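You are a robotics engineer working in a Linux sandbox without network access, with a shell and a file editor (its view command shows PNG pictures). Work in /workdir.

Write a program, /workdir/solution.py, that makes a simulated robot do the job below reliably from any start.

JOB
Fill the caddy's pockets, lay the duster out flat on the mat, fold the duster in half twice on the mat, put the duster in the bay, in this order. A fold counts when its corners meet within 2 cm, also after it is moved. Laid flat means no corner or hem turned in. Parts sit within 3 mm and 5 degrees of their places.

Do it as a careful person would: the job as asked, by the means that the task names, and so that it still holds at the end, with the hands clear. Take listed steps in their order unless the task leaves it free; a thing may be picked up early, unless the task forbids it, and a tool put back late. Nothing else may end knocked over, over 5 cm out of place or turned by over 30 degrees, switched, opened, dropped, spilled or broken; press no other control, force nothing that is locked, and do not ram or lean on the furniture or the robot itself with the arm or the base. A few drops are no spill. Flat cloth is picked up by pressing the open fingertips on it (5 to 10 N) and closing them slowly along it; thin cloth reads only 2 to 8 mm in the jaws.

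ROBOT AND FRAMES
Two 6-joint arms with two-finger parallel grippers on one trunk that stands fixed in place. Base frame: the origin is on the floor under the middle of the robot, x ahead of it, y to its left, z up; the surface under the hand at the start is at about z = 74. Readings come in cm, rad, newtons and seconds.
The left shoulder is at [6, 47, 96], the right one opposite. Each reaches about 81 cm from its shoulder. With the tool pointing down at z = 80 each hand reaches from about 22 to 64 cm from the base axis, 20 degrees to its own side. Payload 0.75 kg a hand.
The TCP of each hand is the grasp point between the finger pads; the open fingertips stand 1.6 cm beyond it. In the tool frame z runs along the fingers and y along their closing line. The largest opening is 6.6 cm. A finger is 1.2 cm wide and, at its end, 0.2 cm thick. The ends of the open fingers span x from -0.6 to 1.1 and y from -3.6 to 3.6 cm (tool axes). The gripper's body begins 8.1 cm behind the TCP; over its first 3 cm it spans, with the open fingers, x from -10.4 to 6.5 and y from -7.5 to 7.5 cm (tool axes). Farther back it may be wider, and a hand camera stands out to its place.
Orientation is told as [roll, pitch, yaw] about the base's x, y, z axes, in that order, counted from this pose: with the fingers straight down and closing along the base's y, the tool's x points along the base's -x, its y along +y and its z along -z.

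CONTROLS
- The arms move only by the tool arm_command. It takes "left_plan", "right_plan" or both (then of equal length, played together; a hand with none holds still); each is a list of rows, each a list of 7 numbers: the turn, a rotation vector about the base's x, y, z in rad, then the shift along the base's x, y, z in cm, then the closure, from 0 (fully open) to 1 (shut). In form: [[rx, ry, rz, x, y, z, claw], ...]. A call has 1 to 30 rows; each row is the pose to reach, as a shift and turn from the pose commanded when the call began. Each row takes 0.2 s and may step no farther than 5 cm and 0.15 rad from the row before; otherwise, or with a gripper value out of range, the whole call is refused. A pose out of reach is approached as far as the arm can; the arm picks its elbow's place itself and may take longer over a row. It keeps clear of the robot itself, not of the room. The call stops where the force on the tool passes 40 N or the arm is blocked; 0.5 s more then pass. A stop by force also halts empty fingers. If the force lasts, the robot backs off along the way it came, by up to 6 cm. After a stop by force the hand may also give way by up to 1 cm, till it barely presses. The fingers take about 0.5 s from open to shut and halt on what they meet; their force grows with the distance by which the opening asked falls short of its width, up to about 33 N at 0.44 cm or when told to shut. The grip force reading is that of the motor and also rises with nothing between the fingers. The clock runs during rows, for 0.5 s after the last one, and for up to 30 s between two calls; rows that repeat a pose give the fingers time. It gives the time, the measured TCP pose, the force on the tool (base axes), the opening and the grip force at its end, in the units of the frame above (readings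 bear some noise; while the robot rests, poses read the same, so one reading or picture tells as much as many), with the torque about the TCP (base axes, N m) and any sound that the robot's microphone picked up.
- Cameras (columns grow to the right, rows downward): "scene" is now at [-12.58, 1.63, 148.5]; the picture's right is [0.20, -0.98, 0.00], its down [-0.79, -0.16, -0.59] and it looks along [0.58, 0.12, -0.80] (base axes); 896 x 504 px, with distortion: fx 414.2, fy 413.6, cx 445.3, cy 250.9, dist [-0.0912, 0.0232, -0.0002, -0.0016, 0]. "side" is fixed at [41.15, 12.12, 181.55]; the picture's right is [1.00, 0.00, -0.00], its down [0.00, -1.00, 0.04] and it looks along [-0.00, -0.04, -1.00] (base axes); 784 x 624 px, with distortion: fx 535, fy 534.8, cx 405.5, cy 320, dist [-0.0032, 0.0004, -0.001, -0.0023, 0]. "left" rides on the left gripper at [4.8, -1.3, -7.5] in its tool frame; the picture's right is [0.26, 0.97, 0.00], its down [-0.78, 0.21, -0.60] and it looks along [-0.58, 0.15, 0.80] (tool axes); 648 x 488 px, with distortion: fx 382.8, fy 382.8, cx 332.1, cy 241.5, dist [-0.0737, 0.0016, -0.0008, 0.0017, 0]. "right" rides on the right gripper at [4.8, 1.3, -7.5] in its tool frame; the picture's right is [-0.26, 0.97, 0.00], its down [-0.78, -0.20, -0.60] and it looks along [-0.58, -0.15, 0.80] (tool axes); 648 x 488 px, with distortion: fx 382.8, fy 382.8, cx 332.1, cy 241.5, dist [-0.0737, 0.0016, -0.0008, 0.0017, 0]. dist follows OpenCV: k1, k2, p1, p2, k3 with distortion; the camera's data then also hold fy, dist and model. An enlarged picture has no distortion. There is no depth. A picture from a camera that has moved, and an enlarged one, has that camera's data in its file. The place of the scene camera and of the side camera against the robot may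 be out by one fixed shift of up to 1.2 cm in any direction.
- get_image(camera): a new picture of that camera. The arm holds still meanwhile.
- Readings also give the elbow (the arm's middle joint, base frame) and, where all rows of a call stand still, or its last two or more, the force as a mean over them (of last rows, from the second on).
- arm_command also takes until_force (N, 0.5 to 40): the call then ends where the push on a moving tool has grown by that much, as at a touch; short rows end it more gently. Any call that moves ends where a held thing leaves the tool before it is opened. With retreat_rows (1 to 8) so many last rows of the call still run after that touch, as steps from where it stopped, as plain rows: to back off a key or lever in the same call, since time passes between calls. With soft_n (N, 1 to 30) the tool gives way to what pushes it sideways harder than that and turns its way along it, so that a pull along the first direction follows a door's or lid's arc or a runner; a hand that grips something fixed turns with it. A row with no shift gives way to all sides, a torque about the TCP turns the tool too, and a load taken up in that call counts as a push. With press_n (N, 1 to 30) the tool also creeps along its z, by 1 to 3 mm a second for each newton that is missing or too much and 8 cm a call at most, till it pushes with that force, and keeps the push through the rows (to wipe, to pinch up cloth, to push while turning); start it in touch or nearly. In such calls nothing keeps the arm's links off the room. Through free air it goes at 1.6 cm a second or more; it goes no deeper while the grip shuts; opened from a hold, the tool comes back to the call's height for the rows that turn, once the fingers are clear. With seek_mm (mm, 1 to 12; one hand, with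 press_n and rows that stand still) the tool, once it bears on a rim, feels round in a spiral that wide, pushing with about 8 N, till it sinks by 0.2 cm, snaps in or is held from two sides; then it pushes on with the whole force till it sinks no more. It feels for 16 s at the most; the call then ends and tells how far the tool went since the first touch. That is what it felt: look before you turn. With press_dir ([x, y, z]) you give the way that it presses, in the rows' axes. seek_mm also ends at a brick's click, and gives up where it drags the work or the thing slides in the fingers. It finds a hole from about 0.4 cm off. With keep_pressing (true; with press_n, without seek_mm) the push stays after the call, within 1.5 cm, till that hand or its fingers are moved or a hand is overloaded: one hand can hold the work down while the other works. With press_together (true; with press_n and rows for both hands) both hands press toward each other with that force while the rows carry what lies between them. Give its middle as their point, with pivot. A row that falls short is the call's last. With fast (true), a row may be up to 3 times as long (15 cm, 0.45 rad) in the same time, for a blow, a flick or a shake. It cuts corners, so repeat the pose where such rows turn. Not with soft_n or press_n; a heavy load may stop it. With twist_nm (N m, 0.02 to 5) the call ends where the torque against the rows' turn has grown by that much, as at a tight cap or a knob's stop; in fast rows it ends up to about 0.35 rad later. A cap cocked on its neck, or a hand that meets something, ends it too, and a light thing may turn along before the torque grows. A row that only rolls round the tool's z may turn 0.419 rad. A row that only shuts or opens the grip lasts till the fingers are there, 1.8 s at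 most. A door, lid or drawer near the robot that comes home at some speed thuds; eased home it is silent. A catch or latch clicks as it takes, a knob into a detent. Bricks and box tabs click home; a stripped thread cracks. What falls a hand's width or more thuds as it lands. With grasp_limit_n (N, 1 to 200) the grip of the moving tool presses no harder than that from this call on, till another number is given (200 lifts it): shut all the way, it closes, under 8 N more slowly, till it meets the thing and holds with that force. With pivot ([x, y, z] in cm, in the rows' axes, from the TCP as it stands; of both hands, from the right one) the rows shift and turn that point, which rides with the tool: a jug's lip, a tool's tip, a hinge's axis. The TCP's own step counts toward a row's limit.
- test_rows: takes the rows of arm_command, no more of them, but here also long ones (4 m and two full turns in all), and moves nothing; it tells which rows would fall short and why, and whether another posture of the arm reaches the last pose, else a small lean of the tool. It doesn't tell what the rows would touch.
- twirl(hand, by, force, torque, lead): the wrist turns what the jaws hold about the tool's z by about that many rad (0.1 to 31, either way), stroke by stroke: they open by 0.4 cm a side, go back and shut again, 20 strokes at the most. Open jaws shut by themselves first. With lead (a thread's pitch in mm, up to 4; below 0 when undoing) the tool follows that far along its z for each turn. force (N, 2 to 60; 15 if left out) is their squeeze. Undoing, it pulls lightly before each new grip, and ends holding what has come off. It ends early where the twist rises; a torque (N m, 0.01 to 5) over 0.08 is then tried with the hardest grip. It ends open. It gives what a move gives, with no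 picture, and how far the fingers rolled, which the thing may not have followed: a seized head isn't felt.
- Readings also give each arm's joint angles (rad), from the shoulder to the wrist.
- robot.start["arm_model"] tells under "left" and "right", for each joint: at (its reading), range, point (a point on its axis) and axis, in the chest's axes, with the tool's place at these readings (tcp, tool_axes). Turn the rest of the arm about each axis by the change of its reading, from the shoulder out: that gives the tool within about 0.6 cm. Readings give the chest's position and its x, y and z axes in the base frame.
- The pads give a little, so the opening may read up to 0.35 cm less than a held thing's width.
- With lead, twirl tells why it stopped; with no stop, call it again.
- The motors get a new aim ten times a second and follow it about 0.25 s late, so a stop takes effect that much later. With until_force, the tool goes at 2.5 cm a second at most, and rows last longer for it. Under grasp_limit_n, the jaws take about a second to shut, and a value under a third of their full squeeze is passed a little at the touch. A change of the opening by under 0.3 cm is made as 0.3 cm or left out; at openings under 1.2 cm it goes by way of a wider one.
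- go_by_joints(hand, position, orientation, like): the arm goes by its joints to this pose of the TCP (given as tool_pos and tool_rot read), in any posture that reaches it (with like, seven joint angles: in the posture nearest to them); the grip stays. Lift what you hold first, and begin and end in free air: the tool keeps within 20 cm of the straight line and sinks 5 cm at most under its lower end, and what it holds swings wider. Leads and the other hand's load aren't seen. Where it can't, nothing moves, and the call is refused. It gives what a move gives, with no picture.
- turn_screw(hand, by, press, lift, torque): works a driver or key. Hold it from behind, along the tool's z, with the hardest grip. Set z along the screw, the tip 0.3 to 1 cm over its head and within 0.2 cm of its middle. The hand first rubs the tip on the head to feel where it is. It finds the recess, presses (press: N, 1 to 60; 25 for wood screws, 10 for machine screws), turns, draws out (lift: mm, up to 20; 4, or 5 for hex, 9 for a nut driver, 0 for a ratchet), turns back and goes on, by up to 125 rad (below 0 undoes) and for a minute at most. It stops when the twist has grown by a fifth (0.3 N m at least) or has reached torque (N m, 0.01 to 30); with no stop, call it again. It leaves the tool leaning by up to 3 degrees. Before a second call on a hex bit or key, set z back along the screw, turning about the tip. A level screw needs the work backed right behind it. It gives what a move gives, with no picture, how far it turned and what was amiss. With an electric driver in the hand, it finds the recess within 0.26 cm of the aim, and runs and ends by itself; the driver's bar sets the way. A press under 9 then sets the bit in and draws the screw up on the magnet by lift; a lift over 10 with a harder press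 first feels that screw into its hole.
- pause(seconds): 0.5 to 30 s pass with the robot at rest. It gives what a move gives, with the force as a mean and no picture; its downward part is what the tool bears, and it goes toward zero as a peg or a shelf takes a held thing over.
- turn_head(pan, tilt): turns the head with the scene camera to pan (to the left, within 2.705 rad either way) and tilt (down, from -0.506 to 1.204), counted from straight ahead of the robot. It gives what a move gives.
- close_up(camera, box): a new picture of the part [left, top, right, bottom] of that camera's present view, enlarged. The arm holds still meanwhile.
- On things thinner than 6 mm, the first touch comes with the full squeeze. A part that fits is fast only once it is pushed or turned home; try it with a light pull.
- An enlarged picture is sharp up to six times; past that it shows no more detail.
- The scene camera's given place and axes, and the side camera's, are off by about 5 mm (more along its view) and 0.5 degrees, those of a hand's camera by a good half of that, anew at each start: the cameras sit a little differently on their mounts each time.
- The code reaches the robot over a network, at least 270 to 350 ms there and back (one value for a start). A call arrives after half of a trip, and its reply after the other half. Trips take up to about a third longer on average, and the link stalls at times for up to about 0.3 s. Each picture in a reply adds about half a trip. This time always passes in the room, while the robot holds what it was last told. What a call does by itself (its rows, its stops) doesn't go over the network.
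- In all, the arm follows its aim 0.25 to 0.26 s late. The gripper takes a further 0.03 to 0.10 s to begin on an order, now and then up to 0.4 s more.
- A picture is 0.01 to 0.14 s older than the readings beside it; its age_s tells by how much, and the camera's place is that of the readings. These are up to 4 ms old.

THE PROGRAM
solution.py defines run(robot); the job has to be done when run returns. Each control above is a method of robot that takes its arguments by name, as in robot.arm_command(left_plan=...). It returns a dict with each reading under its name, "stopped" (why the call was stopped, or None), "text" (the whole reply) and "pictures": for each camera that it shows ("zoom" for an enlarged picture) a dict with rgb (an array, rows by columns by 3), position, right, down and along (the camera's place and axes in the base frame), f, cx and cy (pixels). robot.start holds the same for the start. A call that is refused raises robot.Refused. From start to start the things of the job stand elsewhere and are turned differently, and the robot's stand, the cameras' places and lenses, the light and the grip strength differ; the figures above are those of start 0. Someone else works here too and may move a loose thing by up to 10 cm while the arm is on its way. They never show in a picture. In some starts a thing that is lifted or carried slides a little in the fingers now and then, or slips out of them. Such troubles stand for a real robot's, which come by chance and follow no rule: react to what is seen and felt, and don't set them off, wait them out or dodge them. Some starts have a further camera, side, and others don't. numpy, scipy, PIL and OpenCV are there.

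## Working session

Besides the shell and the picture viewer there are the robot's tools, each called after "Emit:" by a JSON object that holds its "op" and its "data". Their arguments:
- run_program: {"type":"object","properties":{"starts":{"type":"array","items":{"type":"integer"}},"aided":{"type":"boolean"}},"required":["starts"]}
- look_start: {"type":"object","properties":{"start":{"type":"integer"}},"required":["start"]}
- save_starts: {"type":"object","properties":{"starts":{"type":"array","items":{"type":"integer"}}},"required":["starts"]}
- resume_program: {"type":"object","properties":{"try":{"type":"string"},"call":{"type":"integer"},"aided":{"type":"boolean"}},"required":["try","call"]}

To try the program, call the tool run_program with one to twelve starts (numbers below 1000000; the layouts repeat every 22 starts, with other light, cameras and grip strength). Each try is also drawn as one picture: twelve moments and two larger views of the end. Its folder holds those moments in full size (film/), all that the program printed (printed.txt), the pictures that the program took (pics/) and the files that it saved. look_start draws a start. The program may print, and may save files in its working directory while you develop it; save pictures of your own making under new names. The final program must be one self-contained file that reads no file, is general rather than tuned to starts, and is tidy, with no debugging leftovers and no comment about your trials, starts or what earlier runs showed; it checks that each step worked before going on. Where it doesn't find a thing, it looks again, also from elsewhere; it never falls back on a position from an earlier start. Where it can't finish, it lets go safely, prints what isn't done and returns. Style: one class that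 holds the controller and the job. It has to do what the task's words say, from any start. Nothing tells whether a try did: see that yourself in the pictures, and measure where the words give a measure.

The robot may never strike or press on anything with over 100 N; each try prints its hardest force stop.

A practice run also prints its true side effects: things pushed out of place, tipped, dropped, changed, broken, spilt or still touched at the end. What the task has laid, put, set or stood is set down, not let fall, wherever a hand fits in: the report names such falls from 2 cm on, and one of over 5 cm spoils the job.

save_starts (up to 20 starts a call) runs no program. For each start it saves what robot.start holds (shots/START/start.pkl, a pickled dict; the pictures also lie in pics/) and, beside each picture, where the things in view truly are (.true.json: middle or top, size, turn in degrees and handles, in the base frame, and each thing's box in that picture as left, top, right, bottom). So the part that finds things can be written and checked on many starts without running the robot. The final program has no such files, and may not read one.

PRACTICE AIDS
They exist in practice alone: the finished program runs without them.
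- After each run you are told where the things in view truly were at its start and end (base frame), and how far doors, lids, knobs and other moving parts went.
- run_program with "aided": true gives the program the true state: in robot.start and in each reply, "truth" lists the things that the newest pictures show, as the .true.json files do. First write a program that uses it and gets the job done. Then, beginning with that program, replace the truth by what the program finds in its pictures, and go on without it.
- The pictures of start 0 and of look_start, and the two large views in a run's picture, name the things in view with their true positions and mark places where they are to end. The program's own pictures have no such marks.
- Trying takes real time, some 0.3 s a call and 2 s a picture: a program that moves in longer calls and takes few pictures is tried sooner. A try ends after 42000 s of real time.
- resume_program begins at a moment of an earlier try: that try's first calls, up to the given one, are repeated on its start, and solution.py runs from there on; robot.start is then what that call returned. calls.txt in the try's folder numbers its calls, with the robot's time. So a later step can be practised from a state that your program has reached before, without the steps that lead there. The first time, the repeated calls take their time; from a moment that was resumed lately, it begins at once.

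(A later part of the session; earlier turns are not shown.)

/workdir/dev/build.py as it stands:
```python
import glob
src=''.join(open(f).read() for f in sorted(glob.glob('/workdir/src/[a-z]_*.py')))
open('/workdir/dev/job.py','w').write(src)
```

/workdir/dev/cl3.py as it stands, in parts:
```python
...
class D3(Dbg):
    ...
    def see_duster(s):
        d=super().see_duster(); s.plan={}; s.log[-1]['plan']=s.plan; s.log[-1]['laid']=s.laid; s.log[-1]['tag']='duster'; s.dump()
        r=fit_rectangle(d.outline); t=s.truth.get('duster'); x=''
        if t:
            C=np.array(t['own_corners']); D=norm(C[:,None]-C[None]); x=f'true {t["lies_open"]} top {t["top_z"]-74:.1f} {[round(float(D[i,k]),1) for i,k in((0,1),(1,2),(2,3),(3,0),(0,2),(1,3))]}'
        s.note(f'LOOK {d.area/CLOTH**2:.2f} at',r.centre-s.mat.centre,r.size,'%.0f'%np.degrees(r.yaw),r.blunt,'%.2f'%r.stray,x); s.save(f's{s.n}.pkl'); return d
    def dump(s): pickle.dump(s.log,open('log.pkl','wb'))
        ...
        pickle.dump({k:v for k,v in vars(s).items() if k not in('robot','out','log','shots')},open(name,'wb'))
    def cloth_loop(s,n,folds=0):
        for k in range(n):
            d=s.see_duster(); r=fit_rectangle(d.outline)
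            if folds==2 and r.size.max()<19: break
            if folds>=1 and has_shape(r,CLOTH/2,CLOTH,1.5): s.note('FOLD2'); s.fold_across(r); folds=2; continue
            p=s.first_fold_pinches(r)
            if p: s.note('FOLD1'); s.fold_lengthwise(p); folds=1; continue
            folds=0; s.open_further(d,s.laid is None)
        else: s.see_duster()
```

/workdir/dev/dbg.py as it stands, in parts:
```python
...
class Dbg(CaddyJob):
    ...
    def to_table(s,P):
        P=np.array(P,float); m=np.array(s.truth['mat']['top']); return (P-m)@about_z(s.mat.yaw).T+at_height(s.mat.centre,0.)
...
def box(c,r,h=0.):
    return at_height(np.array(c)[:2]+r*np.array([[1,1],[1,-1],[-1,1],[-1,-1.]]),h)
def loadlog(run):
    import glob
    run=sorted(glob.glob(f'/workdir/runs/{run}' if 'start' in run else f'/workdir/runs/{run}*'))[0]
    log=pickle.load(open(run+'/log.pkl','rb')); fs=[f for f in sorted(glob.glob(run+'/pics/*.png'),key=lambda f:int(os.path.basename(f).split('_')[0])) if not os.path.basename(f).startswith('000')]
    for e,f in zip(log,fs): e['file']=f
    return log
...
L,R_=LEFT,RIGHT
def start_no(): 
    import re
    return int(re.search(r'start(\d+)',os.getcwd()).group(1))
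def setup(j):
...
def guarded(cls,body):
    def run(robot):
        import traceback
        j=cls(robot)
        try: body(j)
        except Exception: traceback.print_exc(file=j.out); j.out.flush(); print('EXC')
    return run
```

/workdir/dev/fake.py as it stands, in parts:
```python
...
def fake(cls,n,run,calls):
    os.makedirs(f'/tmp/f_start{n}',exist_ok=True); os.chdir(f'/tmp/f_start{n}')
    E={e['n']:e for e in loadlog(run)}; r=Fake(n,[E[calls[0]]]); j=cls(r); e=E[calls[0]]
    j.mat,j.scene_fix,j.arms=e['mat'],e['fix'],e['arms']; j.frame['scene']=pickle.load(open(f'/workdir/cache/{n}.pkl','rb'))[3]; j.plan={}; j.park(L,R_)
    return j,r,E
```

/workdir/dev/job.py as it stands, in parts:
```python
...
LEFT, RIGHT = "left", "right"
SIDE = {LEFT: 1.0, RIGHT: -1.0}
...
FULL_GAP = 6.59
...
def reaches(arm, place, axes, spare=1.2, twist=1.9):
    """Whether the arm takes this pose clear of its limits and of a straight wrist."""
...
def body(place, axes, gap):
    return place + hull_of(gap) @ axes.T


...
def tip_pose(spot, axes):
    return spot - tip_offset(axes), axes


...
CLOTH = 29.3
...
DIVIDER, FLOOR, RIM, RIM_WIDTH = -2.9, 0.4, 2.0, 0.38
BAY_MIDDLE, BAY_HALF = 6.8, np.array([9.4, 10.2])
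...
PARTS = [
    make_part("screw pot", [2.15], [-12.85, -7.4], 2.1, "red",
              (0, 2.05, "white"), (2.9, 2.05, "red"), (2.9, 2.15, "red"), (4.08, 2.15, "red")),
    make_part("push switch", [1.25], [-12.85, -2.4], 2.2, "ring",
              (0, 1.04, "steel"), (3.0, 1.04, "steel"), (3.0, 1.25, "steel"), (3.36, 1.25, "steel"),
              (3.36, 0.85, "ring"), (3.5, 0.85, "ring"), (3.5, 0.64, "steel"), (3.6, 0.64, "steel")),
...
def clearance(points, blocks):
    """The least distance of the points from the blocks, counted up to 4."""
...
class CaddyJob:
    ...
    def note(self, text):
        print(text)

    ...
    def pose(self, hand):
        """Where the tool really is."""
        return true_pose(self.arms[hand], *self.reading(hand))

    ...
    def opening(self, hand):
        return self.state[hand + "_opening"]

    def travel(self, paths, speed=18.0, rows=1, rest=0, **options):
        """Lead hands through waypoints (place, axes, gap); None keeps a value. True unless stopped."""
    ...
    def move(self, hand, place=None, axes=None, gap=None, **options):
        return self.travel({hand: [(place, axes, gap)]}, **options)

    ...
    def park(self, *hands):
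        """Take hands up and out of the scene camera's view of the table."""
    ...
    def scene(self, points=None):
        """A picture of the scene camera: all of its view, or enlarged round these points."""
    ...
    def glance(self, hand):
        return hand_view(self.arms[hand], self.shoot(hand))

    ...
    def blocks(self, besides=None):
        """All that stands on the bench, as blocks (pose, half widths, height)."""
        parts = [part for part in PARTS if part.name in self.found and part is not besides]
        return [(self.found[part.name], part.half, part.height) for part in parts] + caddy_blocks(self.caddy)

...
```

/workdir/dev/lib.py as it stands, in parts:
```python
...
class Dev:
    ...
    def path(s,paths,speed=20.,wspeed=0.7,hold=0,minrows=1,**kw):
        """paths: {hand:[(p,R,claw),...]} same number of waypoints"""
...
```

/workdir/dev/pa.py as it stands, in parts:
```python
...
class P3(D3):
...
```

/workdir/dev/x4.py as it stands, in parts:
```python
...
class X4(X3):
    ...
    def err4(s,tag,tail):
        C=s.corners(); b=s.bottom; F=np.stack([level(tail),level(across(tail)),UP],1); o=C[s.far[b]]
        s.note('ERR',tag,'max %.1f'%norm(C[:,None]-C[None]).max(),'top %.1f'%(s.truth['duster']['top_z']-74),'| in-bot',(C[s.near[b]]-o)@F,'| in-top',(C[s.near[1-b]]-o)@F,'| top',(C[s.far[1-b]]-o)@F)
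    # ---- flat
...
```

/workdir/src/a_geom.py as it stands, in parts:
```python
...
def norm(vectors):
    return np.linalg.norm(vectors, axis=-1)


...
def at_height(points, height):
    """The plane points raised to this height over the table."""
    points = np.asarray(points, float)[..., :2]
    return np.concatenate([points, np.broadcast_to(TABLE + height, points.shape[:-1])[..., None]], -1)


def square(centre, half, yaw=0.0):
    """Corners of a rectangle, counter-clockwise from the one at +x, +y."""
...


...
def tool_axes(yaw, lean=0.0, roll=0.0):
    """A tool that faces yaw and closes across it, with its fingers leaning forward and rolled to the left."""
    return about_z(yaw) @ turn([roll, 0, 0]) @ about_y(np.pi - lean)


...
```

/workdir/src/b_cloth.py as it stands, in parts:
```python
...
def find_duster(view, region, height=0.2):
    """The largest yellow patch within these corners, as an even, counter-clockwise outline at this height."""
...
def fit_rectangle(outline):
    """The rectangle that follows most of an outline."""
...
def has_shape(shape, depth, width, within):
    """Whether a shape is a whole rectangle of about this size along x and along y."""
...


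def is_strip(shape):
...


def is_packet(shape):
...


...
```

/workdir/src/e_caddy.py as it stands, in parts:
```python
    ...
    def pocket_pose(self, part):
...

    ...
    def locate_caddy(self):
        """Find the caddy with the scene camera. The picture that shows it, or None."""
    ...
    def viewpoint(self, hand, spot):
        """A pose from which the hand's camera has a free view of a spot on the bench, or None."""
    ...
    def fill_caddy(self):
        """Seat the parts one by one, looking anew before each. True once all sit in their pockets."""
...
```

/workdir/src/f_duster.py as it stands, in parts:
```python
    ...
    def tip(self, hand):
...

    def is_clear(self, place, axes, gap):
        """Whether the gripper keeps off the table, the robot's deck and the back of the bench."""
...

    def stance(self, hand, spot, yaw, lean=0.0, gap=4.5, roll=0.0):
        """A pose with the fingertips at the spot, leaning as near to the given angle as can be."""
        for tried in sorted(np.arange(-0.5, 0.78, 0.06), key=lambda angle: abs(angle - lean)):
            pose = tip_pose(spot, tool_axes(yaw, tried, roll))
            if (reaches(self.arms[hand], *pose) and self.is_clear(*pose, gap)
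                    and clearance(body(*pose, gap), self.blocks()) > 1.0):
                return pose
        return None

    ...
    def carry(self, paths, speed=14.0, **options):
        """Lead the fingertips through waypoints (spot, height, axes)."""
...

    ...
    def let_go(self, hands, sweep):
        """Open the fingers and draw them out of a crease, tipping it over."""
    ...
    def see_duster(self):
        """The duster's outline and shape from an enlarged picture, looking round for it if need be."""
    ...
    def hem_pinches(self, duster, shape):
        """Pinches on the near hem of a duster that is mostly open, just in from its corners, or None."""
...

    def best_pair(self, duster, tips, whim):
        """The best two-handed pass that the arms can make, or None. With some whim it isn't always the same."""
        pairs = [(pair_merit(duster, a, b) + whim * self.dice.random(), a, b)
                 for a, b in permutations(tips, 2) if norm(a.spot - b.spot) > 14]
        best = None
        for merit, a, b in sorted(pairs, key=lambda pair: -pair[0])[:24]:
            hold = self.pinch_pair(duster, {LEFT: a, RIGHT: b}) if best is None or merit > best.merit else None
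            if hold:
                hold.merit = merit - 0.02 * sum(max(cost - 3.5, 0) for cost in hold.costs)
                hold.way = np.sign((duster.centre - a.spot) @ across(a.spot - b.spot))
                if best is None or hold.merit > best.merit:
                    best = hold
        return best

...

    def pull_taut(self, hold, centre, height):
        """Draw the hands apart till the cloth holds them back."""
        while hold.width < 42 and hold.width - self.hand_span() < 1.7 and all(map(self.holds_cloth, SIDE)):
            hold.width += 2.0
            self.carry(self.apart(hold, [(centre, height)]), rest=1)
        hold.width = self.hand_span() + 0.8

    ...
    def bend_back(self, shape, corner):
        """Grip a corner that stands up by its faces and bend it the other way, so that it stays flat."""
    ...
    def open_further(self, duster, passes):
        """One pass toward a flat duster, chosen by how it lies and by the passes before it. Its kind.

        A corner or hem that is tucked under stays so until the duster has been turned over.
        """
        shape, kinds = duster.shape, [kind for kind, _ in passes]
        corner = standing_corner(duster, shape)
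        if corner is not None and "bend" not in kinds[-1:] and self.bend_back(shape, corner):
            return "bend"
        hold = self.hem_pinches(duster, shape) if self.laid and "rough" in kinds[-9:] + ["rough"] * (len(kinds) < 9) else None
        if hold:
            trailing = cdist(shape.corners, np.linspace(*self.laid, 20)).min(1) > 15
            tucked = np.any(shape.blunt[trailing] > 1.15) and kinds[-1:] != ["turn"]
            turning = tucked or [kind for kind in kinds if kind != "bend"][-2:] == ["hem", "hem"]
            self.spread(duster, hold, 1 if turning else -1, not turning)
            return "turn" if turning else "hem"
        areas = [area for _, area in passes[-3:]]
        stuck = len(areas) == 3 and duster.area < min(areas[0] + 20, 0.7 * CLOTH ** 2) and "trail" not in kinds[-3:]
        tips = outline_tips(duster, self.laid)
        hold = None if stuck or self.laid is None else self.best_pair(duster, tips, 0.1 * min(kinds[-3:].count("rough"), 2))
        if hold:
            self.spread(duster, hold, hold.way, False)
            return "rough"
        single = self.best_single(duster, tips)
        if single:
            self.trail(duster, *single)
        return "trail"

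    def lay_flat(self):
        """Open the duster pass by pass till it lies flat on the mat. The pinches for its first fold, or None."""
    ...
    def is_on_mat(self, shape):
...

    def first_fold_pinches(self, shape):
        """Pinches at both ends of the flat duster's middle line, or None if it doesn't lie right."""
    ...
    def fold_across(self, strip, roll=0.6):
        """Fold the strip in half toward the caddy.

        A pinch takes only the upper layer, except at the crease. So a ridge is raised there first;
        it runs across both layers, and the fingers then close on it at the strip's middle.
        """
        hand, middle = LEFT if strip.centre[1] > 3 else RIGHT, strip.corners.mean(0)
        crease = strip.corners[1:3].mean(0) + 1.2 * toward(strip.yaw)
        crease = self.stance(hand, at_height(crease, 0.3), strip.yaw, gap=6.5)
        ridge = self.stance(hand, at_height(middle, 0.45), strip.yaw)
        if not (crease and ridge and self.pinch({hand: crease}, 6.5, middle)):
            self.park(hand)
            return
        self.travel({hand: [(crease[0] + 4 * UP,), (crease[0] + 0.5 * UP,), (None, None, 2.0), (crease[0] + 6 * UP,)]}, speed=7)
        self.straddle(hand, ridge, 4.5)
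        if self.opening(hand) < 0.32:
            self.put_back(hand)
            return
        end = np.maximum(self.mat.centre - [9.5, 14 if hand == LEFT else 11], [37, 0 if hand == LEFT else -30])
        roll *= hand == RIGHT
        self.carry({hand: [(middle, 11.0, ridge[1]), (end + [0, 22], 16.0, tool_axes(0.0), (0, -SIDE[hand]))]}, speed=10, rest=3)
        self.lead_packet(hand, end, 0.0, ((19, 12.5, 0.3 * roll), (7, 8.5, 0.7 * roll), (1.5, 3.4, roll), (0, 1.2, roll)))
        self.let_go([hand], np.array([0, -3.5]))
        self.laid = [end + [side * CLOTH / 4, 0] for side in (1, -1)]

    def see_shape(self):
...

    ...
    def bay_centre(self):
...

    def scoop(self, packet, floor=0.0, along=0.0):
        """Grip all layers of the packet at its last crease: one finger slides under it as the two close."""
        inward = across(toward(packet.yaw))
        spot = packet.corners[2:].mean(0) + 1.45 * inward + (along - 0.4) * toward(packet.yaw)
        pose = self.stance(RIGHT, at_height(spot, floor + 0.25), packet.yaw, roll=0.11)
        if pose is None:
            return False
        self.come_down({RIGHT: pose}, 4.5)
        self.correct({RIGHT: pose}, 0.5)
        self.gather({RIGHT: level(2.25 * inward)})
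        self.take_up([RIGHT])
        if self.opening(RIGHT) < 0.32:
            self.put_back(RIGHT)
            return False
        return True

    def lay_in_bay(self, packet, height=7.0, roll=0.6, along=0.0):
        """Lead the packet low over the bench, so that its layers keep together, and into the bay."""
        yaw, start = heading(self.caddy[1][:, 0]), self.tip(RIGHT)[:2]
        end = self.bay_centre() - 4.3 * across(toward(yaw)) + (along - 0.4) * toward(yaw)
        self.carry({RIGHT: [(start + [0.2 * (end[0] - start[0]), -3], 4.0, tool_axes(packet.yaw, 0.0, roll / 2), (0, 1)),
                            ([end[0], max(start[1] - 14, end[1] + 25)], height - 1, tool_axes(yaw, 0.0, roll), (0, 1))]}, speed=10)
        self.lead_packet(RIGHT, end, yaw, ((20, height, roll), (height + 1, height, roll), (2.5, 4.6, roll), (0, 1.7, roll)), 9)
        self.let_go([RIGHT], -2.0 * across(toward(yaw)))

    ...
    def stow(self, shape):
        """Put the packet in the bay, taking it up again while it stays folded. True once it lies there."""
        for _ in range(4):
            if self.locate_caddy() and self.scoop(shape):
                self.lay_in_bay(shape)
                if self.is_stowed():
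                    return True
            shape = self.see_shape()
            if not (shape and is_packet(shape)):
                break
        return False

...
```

```bash
cd /workdir; sed -n 1,139p src/e_caddy.py; grep -n "BAY\|FLOOR\|^def \|^[A-Z_]* = " src/c_parts.py
```

```text
    # ------------------------------------------------------------ finding the parts

    def pocket_pose(self, part):
        return placed(self.caddy, [*part.pocket, FLOOR]), self.caddy[1]

    def is_seated(self, part):
        if part.name not in self.found:
            return False
        away, angle = mismatch(part, self.found[part.name], self.pocket_pose(part))
        return away < 0.45 and angle < 0.09

    def locate_caddy(self):
        """Find the caddy with the scene camera. The picture that shows it, or None."""
        for half in ([25, 26], [32, 50]):
            view = self.scene(np.vstack([at_height(square(self.mat.centre + [-1, -36], half), z) for z in (0, 9)]))
            fit = fit_caddy(view, self.caddy, 0.6) if self.caddy else None
            if fit is None or fit.quality < 0.4:
                fit = find_caddy(view, self.mat)
            if fit.quality > 0.3:
                self.caddy = fit.pose
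                return view
        return None

    def recognise(self, view, hints):
        """Look in a picture for the missing parts: in their pockets, at their hints, standing, or fallen."""
        for part in (part for part in PARTS if part.name not in self.found):
            best = fit_part(view, part, self.pocket_pose(part), 0.5, sunk=RIM)
            if part.name in hints:
                best = preferring(best, fit_part(view, part, hints[part.name], 0.8))
            expected = best
            for fallen in (False, True):
                if best.quality < 0.5:
                    best = preferring(best, find_part(view, part, self.mat, fallen))
            if best.quality < 0.4:
                best = preferring(best, fit_part(view, part, best.pose, 1.0, LOOSE))
            if best.quality > (0.3 if best is expected else 0.42):
                self.found[part.name] = best.pose
            elif best.quality > 0.25:
                hints.setdefault(part.name, best.pose)

    def viewpoint(self, hand, spot):
        """A pose from which the hand's camera has a free view of a spot on the bench, or None."""
        arm = self.arms[hand]
        for lean in sorted(np.arange(-0.6, 0.8, 0.1), key=abs):
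            axes = tool_axes(heading(spot[:2] - arm.shoulder[:2]), lean)
            place = at_height(spot, 2.0) - axes @ (HAND_CAMERA + [-9, 0, 29])
            if place[2] > TABLE + 14 and reaches(arm, place, axes) and self.is_clear(place, axes, FULL_GAP):
                return place, axes
        return None

    def survey(self):
        """Find the caddy and the parts, with the hand's camera where the scene camera leaves a doubt."""
        view = self.locate_caddy()
        if view is None:
            return False
        hints, self.found = self.found, {}
        self.recognise(view, hints)
        hints.update({name: self.found.pop(name) for name in self.doubted if name in self.found})
        self.doubted.clear()
        spots = [pose[0] for name, pose in hints.items() if name not in self.found]
        spots += [self.mat.centre + [x, y] for y in (-26, -54, 2) for x in (-18, -6, 6, 17)]
        if len(self.found) < len(PARTS):
            for pose in filter(None, (self.viewpoint(RIGHT, spot) for spot in spots)):
                self.move(RIGHT, *pose, FULL_GAP, speed=22, rest=3)
                self.recognise(self.glance(RIGHT), hints)
                if len(self.found) == len(PARTS):
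                    break
            self.park(RIGHT)
        return True

    # ------------------------------------------------------------ planning

    def blocks(self, besides=None):
        """All that stands on the bench, as blocks (pose, half widths, height)."""
        parts = [part for part in PARTS if part.name in self.found and part is not besides]
        return [(self.found[part.name], part.half, part.height) for part in parts] + caddy_blocks(self.caddy)

    def room(self, pose, gap, blocks):
        """How far the gripper keeps from the blocks; below zero where it can't be at all."""
        points = body(*pose, gap)
        return clearance(points, blocks) if self.is_clear(*pose, gap) and points[:, 2].min() > TABLE + 0.1 else -1.0

    def pose_cost(self, hand, pose, gap, blocks):
        """How awkward a pose is for the arm and among the blocks; infinite if it won't do."""
        arm = self.arms[hand]
        room = self.room(pose, gap, blocks) if reaches(arm, *pose, 1.5) else -1.0
        if room < 0.15 or not reaches(arm, pose[0] + 3 * UP, pose[1]):
            return np.inf
        stretch = norm(pose[0] - arm.hand * pose[1][:, 2] - arm.shoulder)
        return (np.arccos(np.clip(-pose[1][2, 2], -1, 1)) + 0.6 * max(1.6 - room, 0) ** 2
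                + 0.08 * max(stretch - 55, 0) + 0.5 * max(0.6 - inverse(arm, *pose)[4], 0))

    def can_approach(self, hand, pose, gap):
        start = pose[0] + drawn_back(pose), pose[1]
        return reaches(self.arms[hand], *start, 0.5) and self.is_clear(*start, gap)

    def plan_move(self, hand, part, targets, rim=0.0, skews=(0.0,)):
        """The easiest grip that takes the part from where it is to one of the target poses, or None.

        With skews the fingers may also close askew on a box, and turn it into line.
        """
        blocks, source, best = self.blocks(part), self.found[part.name], None
        for grip, width in grips(part):
            gap = min(width + 2.2, FULL_GAP)
            put, target = min(((self.pose_cost(hand, joined(target, grip), width + 1.0, blocks), target)
                               for target in targets), key=itemgetter(0))
            for spin, skew in product(spins(part), skews if put < np.inf else ()):
                take = joined((spin[0], about_z(skew) @ spin[1]), grip)
                cost = put + 2 * abs(skew) + self.pose_cost(hand, joined(source, take), gap, blocks)
                if cost < (best.cost if best else np.inf) and self.can_approach(hand, joined(source, take), gap):
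                    best = Bag(hand=hand, part=part, take=take, grip=grip, width=width, gap=gap, target=target,
                               rim=rim, cost=cost, held=None)
        return best

    def plan_seating(self, part):
        return self.plan_move(RIGHT, part, [joined(self.pocket_pose(part), spin) for spin in spins(part)], RIM - FLOOR)

    def plan_aside(self, hand, part):
        """A move to a free spot near the right arm: upright if that can be, else turned so that it can."""
        if self.handled[part.name] > 2:
            return None
        spots = self.mat.centre + np.mgrid[-14:13:2.0, -29:-5:2.0].reshape(2, -1).T
        shoulder, pose = self.arms[RIGHT].shoulder[:2], self.found[part.name]
        crowd = cdist(spots, [other[0][:2] for other in self.found.values()]).min(1)
        free = block_distance(within(self.caddy, at_height(spots, 1.0)), CADDY_HALF, CADDY_HEIGHT)
        costs = 0.25 * np.abs(norm(spots - shoulder) - 42) + np.maximum(32 - spots[:, 0], 0) - np.minimum(crowd, 12)
        spots = spots[np.argsort(costs + 100 * ((free < 5) | (crowd < 6)))][:40:8]
        options = [(at_height(spot, 0.0), np.eye(3)) for spot in spots]
        if pose[1][2, 2] < 0.5:
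            turned = [about_z(heading(shoulder - spot) - heading(pose[1][:, 2])) @ pose[1] for spot in spots]
            options += [(at_height(spot, pose[0][2] - TABLE) - part.height / 2 * axes[:, 2], axes)
                        for spot, axes in zip(spots, turned)]
        skews = np.linspace(-0.6, 0.6, 7) if len(part.half) > 1 else (0.0,)
        plans = (self.plan_move(hand, part, [joined(option, spin) for spin in spins(part, option[1][2, 2] > 0.5)],
                                skews=skews) for option in options)
        return next(filter(None, plans), None)

    def plan_next(self, loose):
6:PAINTS = {"red": (0, 10, 0.45, 1, 40, 255), "orange": (21, 10, 0.5, 1, 50, 255), "yellow": (46, 10, 0.5, 1, 50, 255),
10:DIVIDER, FLOOR, RIM, RIM_WIDTH = -2.9, 0.4, 2.0, 0.38
11:BAY_MIDDLE, BAY_HALF = 6.8, np.array([9.4, 10.2])
15:QUALITY = attrgetter("quality")
18:def perimeter(half, step):
27:def make_part(name, half, pocket, grip, key, *levels):
55:def make_box(name, half, height, pocket, grip, paint):
60:PARTS = [
75:def has_paint(rgb, paint):
83:def placed(pose, points):
87:def within(pose, points):
91:def joined(first, second):
95:def undone(pose):
99:def block_distance(points, half, height):
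106:def is_hidden(part, points, eye):
114:def match_part(view, part, sunk, pose, reach):
141:def match_caddy(view, pose, reach):
161:def fit_pose(view, matcher, pose, middle, reach, free, frame):
188:def paint_share(view, part, pose):
200:def fit_part(view, part, pose, reach, free=RESTING, frame=np.eye(3), sunk=0.0):
209:def fit_caddy(view, pose, reach, free=RESTING):
213:def preferring(plain, other):
218:def shows_blank_top(view, part, pose):
226:def find_caddy(view, mat):
242:def attitudes(part, fallen):
257:def find_part(view, part, mat, fallen):
280:def spins(part, freely=False):
286:def drawn_back(pose):
291:def grips(part):
299:def caddy_blocks(pose):
302:    blocks = [([0, 0], CADDY_HALF, FLOOR)] + [(part.pocket, part.foot + RIM_WIDTH, RIM) for part in PARTS]
308:def clearance(points, blocks):
318:def mismatch(part, pose, wanted):
```

```bash
cd /workdir; cat dev/crep.py dev/st2.py dev/ps.py; cat /tmp/pk.py | head -40; nproc; free -m; df -h /workdir | tail -1
```

```text
import sys,glob,re
for r in sorted(glob.glob(f'/workdir/runs/{sys.argv[1]}*'),key=lambda r:int(r.split('start')[1])):
    L=open(r+'/log.txt').read().split('\n'); out=[]
    for l in L:
        h,_,t=l.partition('] '); t=t.strip(); n=h[1:].split('|')[0]
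        if t.startswith('LOOK'): out.append(f"{n}:{t.split()[1][-3:] if t.split()[1][0]=='0' else '1.0'}")
        elif t.startswith('TRAIL'): out.append('T'+t.split()[1][0])
        elif t.startswith('SPREAD'): w=t.split(); out.append(('+' if float(w[1])>0 else '-')+('M' if w[2]=='True' else 'r')+(w[3] if len(w)>3 else ''))
        elif t.startswith(('FOLD','SCOOP','TURNOUT')): out.append(t.split()[0])
        elif t.startswith(('STOWED','STOPPED','SHORT','DONE')): out.append('{'+t[:30]+'}'+(h.split('|')[3] if t.startswith('DONE') else ''))
        elif not l.startswith('[') and l: out.append('\n'+l[:160])
    print(r.split('_')[-1],' '.join(out))
import sys; sys.path.insert(0,'/workdir/dev')
from states import *
num=sys.argv[1]; cols=int(sys.argv[2]); n=1680//cols; ims=[]
for k in sys.argv[3:]:
    k,_,sel=k.partition(':'); E=[e for e in loadlog(f'{num}_start{k}') if e['tag']=='duster']
    if sel: a,b=map(int,sel.split('-')); E=[e for e in E if a<=e['n']<=b]
    t=[tile(e,n,n/46,k) for e in E]; ims+=t
    if not sel: ims+=[np.zeros((n,n,3),np.uint8)]*(-len(ims)%cols)
ims+=[np.zeros((n,n,3),np.uint8)]*(-len(ims)%cols)
cv2.imwrite('/workdir/v/s.png',np.vstack([np.hstack(ims[i:i+cols]) for i in range(0,len(ims),cols)]))
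"sheet of raw pictures: ps.py NNN cols start:a-b[:cams] ..."
import sys; sys.path.insert(0,'/workdir/dev')
from dbg import *
num=sys.argv[1]; cols=int(sys.argv[2]); w=1680//cols; h=w*3//4; ims=[]
for k in sys.argv[3:]:
    k,sel,*cams=k.split(':'); a,b=map(int,sel.split('-'))
    for e in loadlog(f'{num}_start{k}'):
        if a<=e['n']<=b and (not cams or e['cam'][0] in cams[0] or e['tag'] in cams[0].split(',')):
            im=cv2.imread(e['file']); f=min(w/im.shape[1],h/im.shape[0]); im=cv2.resize(im,None,fx=f,fy=f,interpolation=cv2.INTER_AREA)[:h,:w]
            t=np.zeros((h,w,3),np.uint8); t[:im.shape[0],:im.shape[1]]=im
            for c,th in(((0,0,0),3),((255,255,255),1)): cv2.putText(t,f"{k} n{e['n']} {e['cam'][0]} {e['tag']}",(3,14),0,.5,c,th)
            ims.append(t)
ims+=[np.zeros((h,w,3),np.uint8)]*(-len(ims)%cols)
cv2.imwrite('/workdir/v/s.png',np.vstack([np.hstack(ims[i:i+cols]) for i in range(0,len(ims),cols)]))
import sys,glob; sys.path.insert(0,'/workdir/dev')
from x3 import *
ims=[]
for run in sorted(glob.glob('/workdir/runs/048*')):
    log=loadlog(os.path.basename(run))
    for i,e in enumerate(log):
        if e['tag']!='corner' or e['cam']=='scene' or 'file' not in e: continue
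        C=totable(e,e['truth']['duster']['own_corners'])
        if norm(C[:,None]-C[None]).max()>5: continue
        for f in (log[i-1],e):
            v=getview(f); o=C.mean(0)[:2]-6.5; g=(np.arange(280)-140)/13
            im=np.nan_to_num(sample(v.rgb,project(v,np.stack(np.broadcast_arrays(o[0]-g[:,None],o[1]-g[None,:],74.3),-1)))).astype(np.uint8)[:,:,::-1].copy()
            for c in C: cv2.circle(im,(int(140-(c[1]-o[1])*13),int(140-(c[0]-o[0])*13)),1,(0,0,255),-1)
            cv2.putText(im,f"{run[-2:]} {f['cam']} {norm(C[:,None]-C[None]).max():.1f}",(2,275),0,.45,(255,255,255),1); ims.append(im)
ims+=[np.zeros_like(ims[0])]*(-len(ims)%6)
cv2.imwrite('/workdir/v/s.png',np.vstack([np.hstack(ims[i:i+6]) for i in range(0,len(ims),6)]))
2
               total        used        free      shared  buff/cache   available
Mem:            3984         287        3766          13         108        3696
Swap:              0           0           0
/dev/vda        252G   13G   69G  16% /
```

```bash
cd /workdir; sed -i '154,157s/\blevel\b/height/g' src/e_caddy.py; sed -n 152,159p src/e_caddy.py
python3 - <<'E'
import re
s=open('src/f_duster.py').read()
s=s.replace('''        hold = self.hem_pinches(duster, shape) if self.laid and "rough" in kinds[-9:] + ["rough"] * (len(kinds) < 9) else None
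''','''        circling = len(kinds) >= 9 and "rough" not in kinds[-9:]
        hold = None if circling or self.laid is None else self.hem_pinches(duster, shape)
''')
s=s.replace('''    def scoop(self, packet, floor=0.0, along=0.0):''','''    def scoop(self, hand, packet, floor=0.0, along=0.0):''')
a=s.index('    def scoop('); b=s.index('    def lay_in_bay(')
s=s[:a]+s[a:b].replace('RIGHT','hand')+s[b:]
s=s.replace('self.scoop(shape)','self.scoop(RIGHT, shape)')
s=s.replace('''        end = np.maximum(self.mat.centre - [9.5, 14 if hand == LEFT else 11], [37, 0 if hand == LEFT else -30])
        roll *= hand == RIGHT
''','''        end = np.maximum(self.mat.centre - [9.5, 7], [37, 6 if hand == LEFT else -30])
''')
open('src/f_duster.py','w').write(s)
s=open('dev/cl3.py').read()
a=s.index('    def pull_taut'); b=s.index('    def best_pair')
s=s[:a]+'''    def pull_taut(s,hold,*a):
        super().pull_taut(hold,*a); s.note('  width %.1f'%hold.width)
'''+s[b:]
s=s.replace("d=super().see_duster(); s.plan={};","d=super().see_duster(); s.plan={}\n        if d is None: s.note('LOOK none'); return d\n        ").replace("\n         s.log[-1]['plan']","\n        s.log[-1]['plan']")
s=s.replace("r=fit_rectangle(d.outline); t=s.truth","r=d.shape; t=s.truth").replace("r.size,'%.0f'","r.sides,'%.0f'").replace("'%.2f'%r.stray,x","'%.2f %.2f'%(r.stray,r.skew),x")
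s=s[:s.index('    def cloth_loop')]
open('dev/cl3.py','w').write(s)
E
cat > dev/z1.py <<'E'
from pa import *
import traceback
class Z(P3):
    limit=6900; plan={}; far=None
    def has_time(s): return time.time()-s.t0<s.limit
    def nxt(s,name):
        v=getattr(s,name); s.handled[name]+=1; return v[(s.handled[name]-1)%len(v)]
    def corners(s): return s.to_table(s.truth['duster']['own_corners'])
    def spread_of(s): C=s.corners(); return norm(C[:,None]-C[None]).max()
    def err1(s,tag):
        C=s.corners(); E=[C[b]-C[a] for a,b in zip(s.far,s.near)]; s.note('ERR',tag,*E,'top %.1f'%(s.truth['duster']['top_z']-74)); return max(map(norm,E))
    def err4(s,tag):
        C=s.corners(); o=C[s.far[0]]; s.log[-1]['err']=(tag,s.far,s.near); s.dump()
        s.note('ERR',tag,'max %.1f'%s.spread_of(),'top %.1f'%(s.truth['duster']['top_z']-74),'| inL',C[s.near[0]]-o,'| inR',C[s.near[1]]-o,'| outR',C[s.far[1]]-o)
    def pinch(s,poses,*a,**k):
        ok=super().pinch(poses,*a,**k)
        if not ok: s.note('MISSED')
        return ok
    def open_further(s,d,passes):
        s.first_force,s.hem_along=s.pin; k=super().open_further(d,passes); s.first_force=4; s.note('PASS',k); return k
    def spread(s,d,hold,way,on_mat): s.note('SPREAD',way,on_mat,'F' if hold.facing else 'A'); super().spread(d,hold,way,on_mat)
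    def trail(s,d,h,p): s.note('TRAIL',h); super().trail(d,h,p)
    def fold_lengthwise(s,poses):
        s.note('FOLD1'); C=s.corners(); o=np.argsort(-C[:,0]); s.far=sorted(o[:2],key=lambda k:-C[k,1]); s.near=sorted(o[2:],key=lambda k:-C[k,1])
        super().fold_lengthwise(poses)
    def lead_packet(s,h,*a,**k):
        super().lead_packet(h,*a,**k); s.note('  laid',h,s.tip(h),s.pose(h)[1][:,2],s.opening(h))
    def scoop(s,h,*a,**k):
        ok=super().scoop(h,*a,**k); s.note('SCOOP',h,ok); return ok
    def packet_look(s,tag,c=None,floor=0.):
        if c is None: d=s.see_duster(); c=d.shape.centre
        h=L if c[1]>8 else R_
        s.tag='pk'; v=s.scene(box(c,13,1.)); d=find_duster(v,square(c,13),floor+.4); s.err4(tag)
        if s.spread_of()<6:
            s.move(h,*s.viewpoint(h,c),FULL_GAP,speed=22,rest=3); s.tag='pkh'; d=find_duster(s.glance(h),square(c,13),floor+.4); s.log[-1]['err']=(tag,s.far,s.near); s.park(h)
            if d: s.note('  hand',d.shape.sides,d.shape.blunt,'%.2f %.2f'%(d.shape.stray,d.shape.skew),is_packet(d.shape),d.shape.centre-c)
        s.tag=None
        return d.shape if d and s.spread_of()<5 and d.shape.sides.max()<20 else None
    def tidy(s,p):
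        along,lift,roll=s.nxt('td'); y=p.corners[2:,1].mean(); h=L if y>3 else R_; s.note('TIDY',along,lift,roll,h)
        if not s.scoop(h,p,0.,along): return
        start=s.tip(h)[:2]; run=9 if lift>5 else 7; end=np.array([start[0],max(start[1]-run,s.mat.centre[1]-17)]); back=start[1]-end[1]
        s.lead_packet(h,end,0.,((max(back-1.5,lift-1),lift,.5*roll),(2.,3.6,roll),(0,1.2,roll)),9); s.let_go([h],np.array([0,-2.]))
        s.laid=[end+[side*CLOTH/4,0] for side in(1,-1)]
    def back_to_mat(s,p):
        along,roll=s.nxt('bk'); h=R_; s.note('BACK',along,roll)
        if not s.scoop(h,p,FLOOR,along): return False
        end=np.array([max(s.mat.centre[0]-9.5,37)+along,min(s.mat.centre[1]-7,1)]); a=s.tip(h)[:2]
        s.carry({h:[(a+[0,3],9,tool_axes(p.yaw)),(a+[0,7],19,tool_axes(0.)),(end+[0,12],18,tool_axes(0.),(0,1)),(end+[0,19],15.5,tool_axes(0.),(0,1))]},speed=12,rest=3)
        s.lead_packet(h,end,0.,((17,12.5,.3*roll),(7,8.5,.7*roll),(1.5,3.4,roll),(0,1.2,roll))); s.let_go([h],np.array([0,-2.])); return True
    def packet_loop(s):
        p=s.packet_look('fold2')
        for k in range(3):
            if not(p and s.has_time()): return
            s.tidy(p); p=s.packet_look('tidy')
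            if not(p and s.has_time()): return
            along,height,roll=s.nxt('st'); s.note('STOW',along,height,roll); s.locate_caddy()
            if not s.scoop(R_,p,0.,along): return
            s.lay_in_bay(p,height,roll,along); p=s.packet_look('bay',s.bay_centre(),FLOOR)
            if p: s.note('  over',(np.abs((p.corners-s.bay_centre())@s.caddy[1][:2,:2])-BAY_HALF).max(0))
            if not(p and s.has_time()) or k==2 or not s.back_to_mat(p): return
            p=s.packet_look('back')
    def round_(s):
        poses=s.lay_flat()
        if not poses: return
        s.fold_lengthwise(poses); sh=s.see_shape(); e=s.err1('fold1'); s.log[-1]['err']=('fold1',s.far,s.near); s.note('  strip',is_strip(sh),s.is_on_mat(sh))
        for _ in range(3):
            if e>3.2 or not has_shape(sh,CLOTH/2,CLOTH,2.6): return
            roll=s.nxt('f2'); s.note('FOLD2',roll); s.fold_across(sh,roll); sh=s.see_shape()
            if sh.sides.max()<22: return s.packet_loop()
            e=s.err1('still strip')
    def cycle(s):
        bad=0
        while s.has_time() and bad<4:
            try: s.round_()
            except Exception:
                bad+=1; traceback.print_exc(file=s.out); s.out.flush(); s.travel({h:[(None,None,4.)] for h in SIDE}); s.park(*SIDE)
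        s.see_duster()
STARTS=[0,1,3,5,6,7,8,9,10,13,14,16]
def rot(v,i): i%=len(v); return v[i:]+v[:i]
def config(j,n):
    i=STARTS.index(n) if n in STARTS else n
    j.pin=[(4,3.3),(7,3.3),(4,2.75),(7,2.75)][i%4]; j.f2=rot([.6,.9],i)
    j.td=rot([(3.5,4,.6),(0,9,.6),(3.5,9,.6),(0,4,.6),(3.5,9,.9)],i); j.st=rot([(0,7,.6),(3.5,7,.6),(3.5,10,.6),(3.5,7,0.),(0,7,0.),(3.5,7,.9)],i//2+i)
    j.bk=rot([(0,.6),(3.5,.6),(3.5,.9)],i)
def main(j):
    config(j,start_no()); setup(j); j.note('PARTS',j.fill_caddy()); j.cycle()
E
python3 dev/build.py
cat > /tmp/t.py <<'E'
import sys; sys.path.insert(0,'/workdir/dev')
from fake import *
from z1 import *
for n,run,flat,strip,packet in((11,'048_start11',220,237,264),(14,'048_start14',101,117,None),(8,'048_start8',None,None,None)):
    E={e['n']:e for e in loadlog(run)}; D=[k for k,e in E.items() if e['tag']=='duster']
    op=lambda k:E[k]['truth']['duster']['lies_open']
    flat=flat or max(D,key=op); strip=strip or min(D,key=lambda k:abs(op(k)-.5)+(k<flat)); packet=packet or min(D,key=lambda k:abs(op(k)-.26)+(k<flat))
    j,r,E=fake(Z,n,run,[flat]); config(j,n); j.caddy=(at_height(j.mat.centre+[-.8,-46.5],0.),np.eye(3)); j.found={p.name:j.pocket_pose(p) for p in PARTS}
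    t=time.time(); passes=[]
    for k in D[:9]:
        r.pics=[E[k]]; d=j.see_duster(); passes.append((j.open_further(d,passes),d.area))
    r.pics=[E[flat]]; d=j.see_duster()
    for k in range(4): j.bend_back(d.shape,k)
    P=j.first_fold_pinches(d.shape); j.note('flat',P is not None)
    j.far,j.near=[0,1],[2,3]
    if P: j.fold_lengthwise(P)
    r.pics=[E[strip]]; sh=j.see_shape(); j.err1('f1'); j.fold_across(sh)
    r.pics=[E[packet]]; sh=j.see_shape(); j.err4('x'); j.tidy(sh); j.tidy(sh); j.scoop(R_,sh); j.lay_in_bay(sh)
    b=Bag(**vars(sh)); b.corners=square(j.bay_centre()+[0,1.5],7.3); b.yaw=0; j.note(j.back_to_mat(b),j.back_to_mat(b)); j.packet_look('x')
    print(n,time.time()-t,''.join(l.split(']',1)[1][:150].rstrip()+'\n' for l in open('log.txt') if not any(w in l for w in('ERR','  at ','saved','  up ','quad','LOOK','down','width','pair'))))
E
python3 /tmp/t.py
```

```text
        """Go up, across and down into a path, as low as the hand and its load stay clear."""
        start, points = self.goal(hand), np.vstack([hull_of(gap), load])
        for height in np.arange(max(start[0][2], path[0][0][2]), TABLE + 60, 1.0):
            ends = [(np.r_[place[:2], height], axes, gap) for place, axes in (start, path[0])]
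            rows = [row[hand] for row in rows_between(self.arms, *({hand: end} for end in ends), 2.0, 0.2, 2)]
            if height > TABLE + 22 or all(self.is_clear(*row) and placed(row, points)[:, 2].min() > TABLE + 2.5
                                         and clearance(placed(row, points), blocks) > 2.5 for row in rows):
                break
11 5.854139566421509  TRAIL left
 PASS trail
 SPREAD -1.0 False F
 PASS rough
 SPREAD 1.0 False F
 PASS rough
 PASS bend
 SPREAD -1 True A
 PASS hem
 SPREAD 1 False A
 PASS turn
 SPREAD -1 True A
 PASS hem
 SPREAD 1 False A
 PASS turn
 SPREAD -1 True A
 PASS hem
 flat True
 FOLD1
   laid right [ 37.02 -17.89  75.2 ] [ 0.    0.57 -0.82] 0.4
 TIDY 0 9 0.6 right
 SCOOP right True
   laid right [ 38.99 -27.9   75.2 ] [ 0.    0.56 -0.83] 0.4
 TIDY 3.5 9 0.6 right
 SCOOP right True
   laid right [ 42.49 -27.9   75.2 ] [ 0.    0.56 -0.83] 0.4
 SCOOP right True
   laid right [ 51.08 -61.7   75.7 ] [ 0.    0.56 -0.83] 0.4
 BACK 3.5 0.9
 SCOOP right False
 BACK 0 0.6
 SCOOP right False
 False False
   hand [12.22 15.57 14.99 17.45] [1.3  0.28 1.02 0.35] 0.92 0.26 False [-0.22 -0.04]

14 5.761564493179321  TRAIL left
 PASS trail
 SPREAD 1.0 False F
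 PASS rough
 SPREAD -1 True A
 PASS hem
 SPREAD 1 False A
 PASS turn
 SPREAD -1 True A
 PASS hem
 SPREAD -1 True A
 PASS hem
 TRAIL left
 PASS trail
 SPREAD 1.0 False F
 PASS rough
 SPREAD 1.0 False F
 PASS rough
 flat True
 FOLD1
   laid right [36.99 -3.28 75.2 ] [-0.    0.56 -0.83] 0.4
 TIDY 3.5 4 0.6 right
 SCOOP right True
   laid right [ 41.64 -13.28  75.2 ] [-0.    0.56 -0.83] 0.4
 TIDY 0 9 0.6 right
 SCOOP right True
   laid right [ 38.15 -13.28  75.2 ] [-0.    0.56 -0.83] 0.4
 SCOOP right True
   laid right [ 46.93 -47.07  75.7 ] [-0.    0.56 -0.83] 0.4
 BACK 3.5 0.6
 SCOOP right False
 BACK 3.5 0.9
 SCOOP right False
 False False

8 4.887587547302246  TRAIL left
 PASS trail
 SPREAD 1.0 False A
 PASS rough
 SPREAD -1.0 False F
 PASS rough
 SPREAD 1.0 False A
 PASS rough
 SPREAD -1.0 False F
 PASS rough
 SPREAD -1 True A
 PASS hem
 SPREAD 1.0 False A
 PASS rough
 TRAIL left
 PASS trail
 SPREAD 1.0 False F
 PASS rough
 flat False
   laid left [37.   6.  75.2] [ 0.    0.43 -0.9 ] 0.4
 TIDY 0 9 0.6 right
 SCOOP right True
   laid right [41.67 -7.86 75.2 ] [ 0.    0.57 -0.82] 0.4
 TIDY 3.5 9 0.6 right
 SCOOP right True
   laid right [45.16 -7.86 75.2 ] [ 0.    0.57 -0.83] 0.4
 SCOOP right True
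   laid right [ 51.21 -41.67  75.7 ] [ 0.    0.56 -0.83] 0.4
 BACK 0 0.6
 SCOOP right False
 BACK 3.5 0.6
 SCOOP right False
 False False
```

```bash
cd /workdir; python3 - <<'E'
s=open('src/f_duster.py').read()
s=s.replace('''        for tried in sorted(np.arange(-0.5, 0.78, 0.06), key=lambda angle: abs(angle - lean)):
            pose = tip_pose(spot, tool_axes(yaw, tried, roll))
            if (reaches(self.arms[hand], *pose) and self.is_clear(*pose, gap)
                    and clearance(body(*pose, gap), self.blocks()) > 1.0):
                return pose''','''        blocks = [block for block in self.blocks() if block[2] > FLOOR]
        for tried in sorted(np.arange(-0.5, 0.78, 0.06), key=lambda angle: abs(angle - lean)):
            pose = tip_pose(spot, tool_axes(yaw, tried, roll))
            if reaches(self.arms[hand], *pose) and self.is_clear(*pose, gap) and clearance(body(*pose, gap), blocks) > 0.8:
                return pose''')
open('src/f_duster.py','w').write(s)
s=open('src/e_caddy.py').read()
s=s.replace('''TABLE + 2.5
                                         and clearance''','''TABLE + 2.5
                                          and clearance''')
open('src/e_caddy.py','w').write(s)
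E
sed -n 299,316p src/c_parts.py; python3 dev/build.py; python3 /tmp/t.py | grep -A2 BACK | head -30
cat > solution.py <<'E'
import sys; sys.path.insert(0,'/workdir/dev')
from z1 import *
run=guarded(Z,main)
E
cp dev/job.py dev/job_052.py
```

```text
def caddy_blocks(pose):
    """The caddy's floor, walls and pockets as blocks (pose, half widths, height)."""
    (deep, wide), thin = CADDY_HALF, CADDY_WALL / 2
    blocks = [([0, 0], CADDY_HALF, FLOOR)] + [(part.pocket, part.foot + RIM_WIDTH, RIM) for part in PARTS]
    blocks += [([x, 0], [thin, wide], CADDY_HEIGHT) for x in (thin - deep, DIVIDER, deep - thin)]
    blocks += [([0, y], [deep, thin], CADDY_HEIGHT) for y in (thin - wide, wide - thin)]
    return [((placed(pose, [*spot, 0]), pose[1]), np.array(half), height) for spot, half, height in blocks]


def clearance(points, blocks):
    """The least distance of the points from the blocks, counted up to 4."""
    middle, least = points.mean(0), 4.0
    spread = norm(points - middle).max()
    for pose, half, height in blocks:
        if block_distance(within(pose, middle), half, height) < spread + least:
            least = min(least, block_distance(within(pose, points), half, height).min())
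    return least

 BACK 3.5 0.9
 SCOOP right True
   laid right [ 40.52 -17.9   75.2 ] [ 0.    0.78 -0.62] 0.4
 BACK 0 0.6
 SCOOP right True
   laid right [ 37.02 -17.89  75.2 ] [ 0.    0.57 -0.82] 0.4
--
 BACK 3.5 0.6
 SCOOP right True
   laid right [40.49 -3.28 75.2 ] [-0.    0.56 -0.83] 0.4
 BACK 3.5 0.9
 SCOOP right True
   laid right [40.48 -3.27 75.2 ] [-0.    0.78 -0.62] 0.4
--
 BACK 0 0.6
 SCOOP right True
   laid right [37.01  1.02 75.2 ] [ 0.    0.57 -0.82] 0.4
 BACK 3.5 0.6
 SCOOP right True
   laid right [40.51  1.01 75.2 ] [ 0.    0.57 -0.83] 0.4
```

```bash
cd /workdir; sed -i 's/(0,7,0.),(3.5,7,.9)\]/(0,7,0.),(3.5,5.5,.4)]/' dev/z1.py; grep -n "j.st=" dev/z1.py | cut -c1-220
```

```text
84:    j.td=rot([(3.5,4,.6),(0,9,.6),(3.5,9,.6),(0,4,.6),(3.5,9,.9)],i); j.st=rot([(0,7,.6),(3.5,7,.6),(3.5,10,.6),(3.5,7,0.),(0,7,0.),(3.5,5.5,.4)],i//2+i)
```

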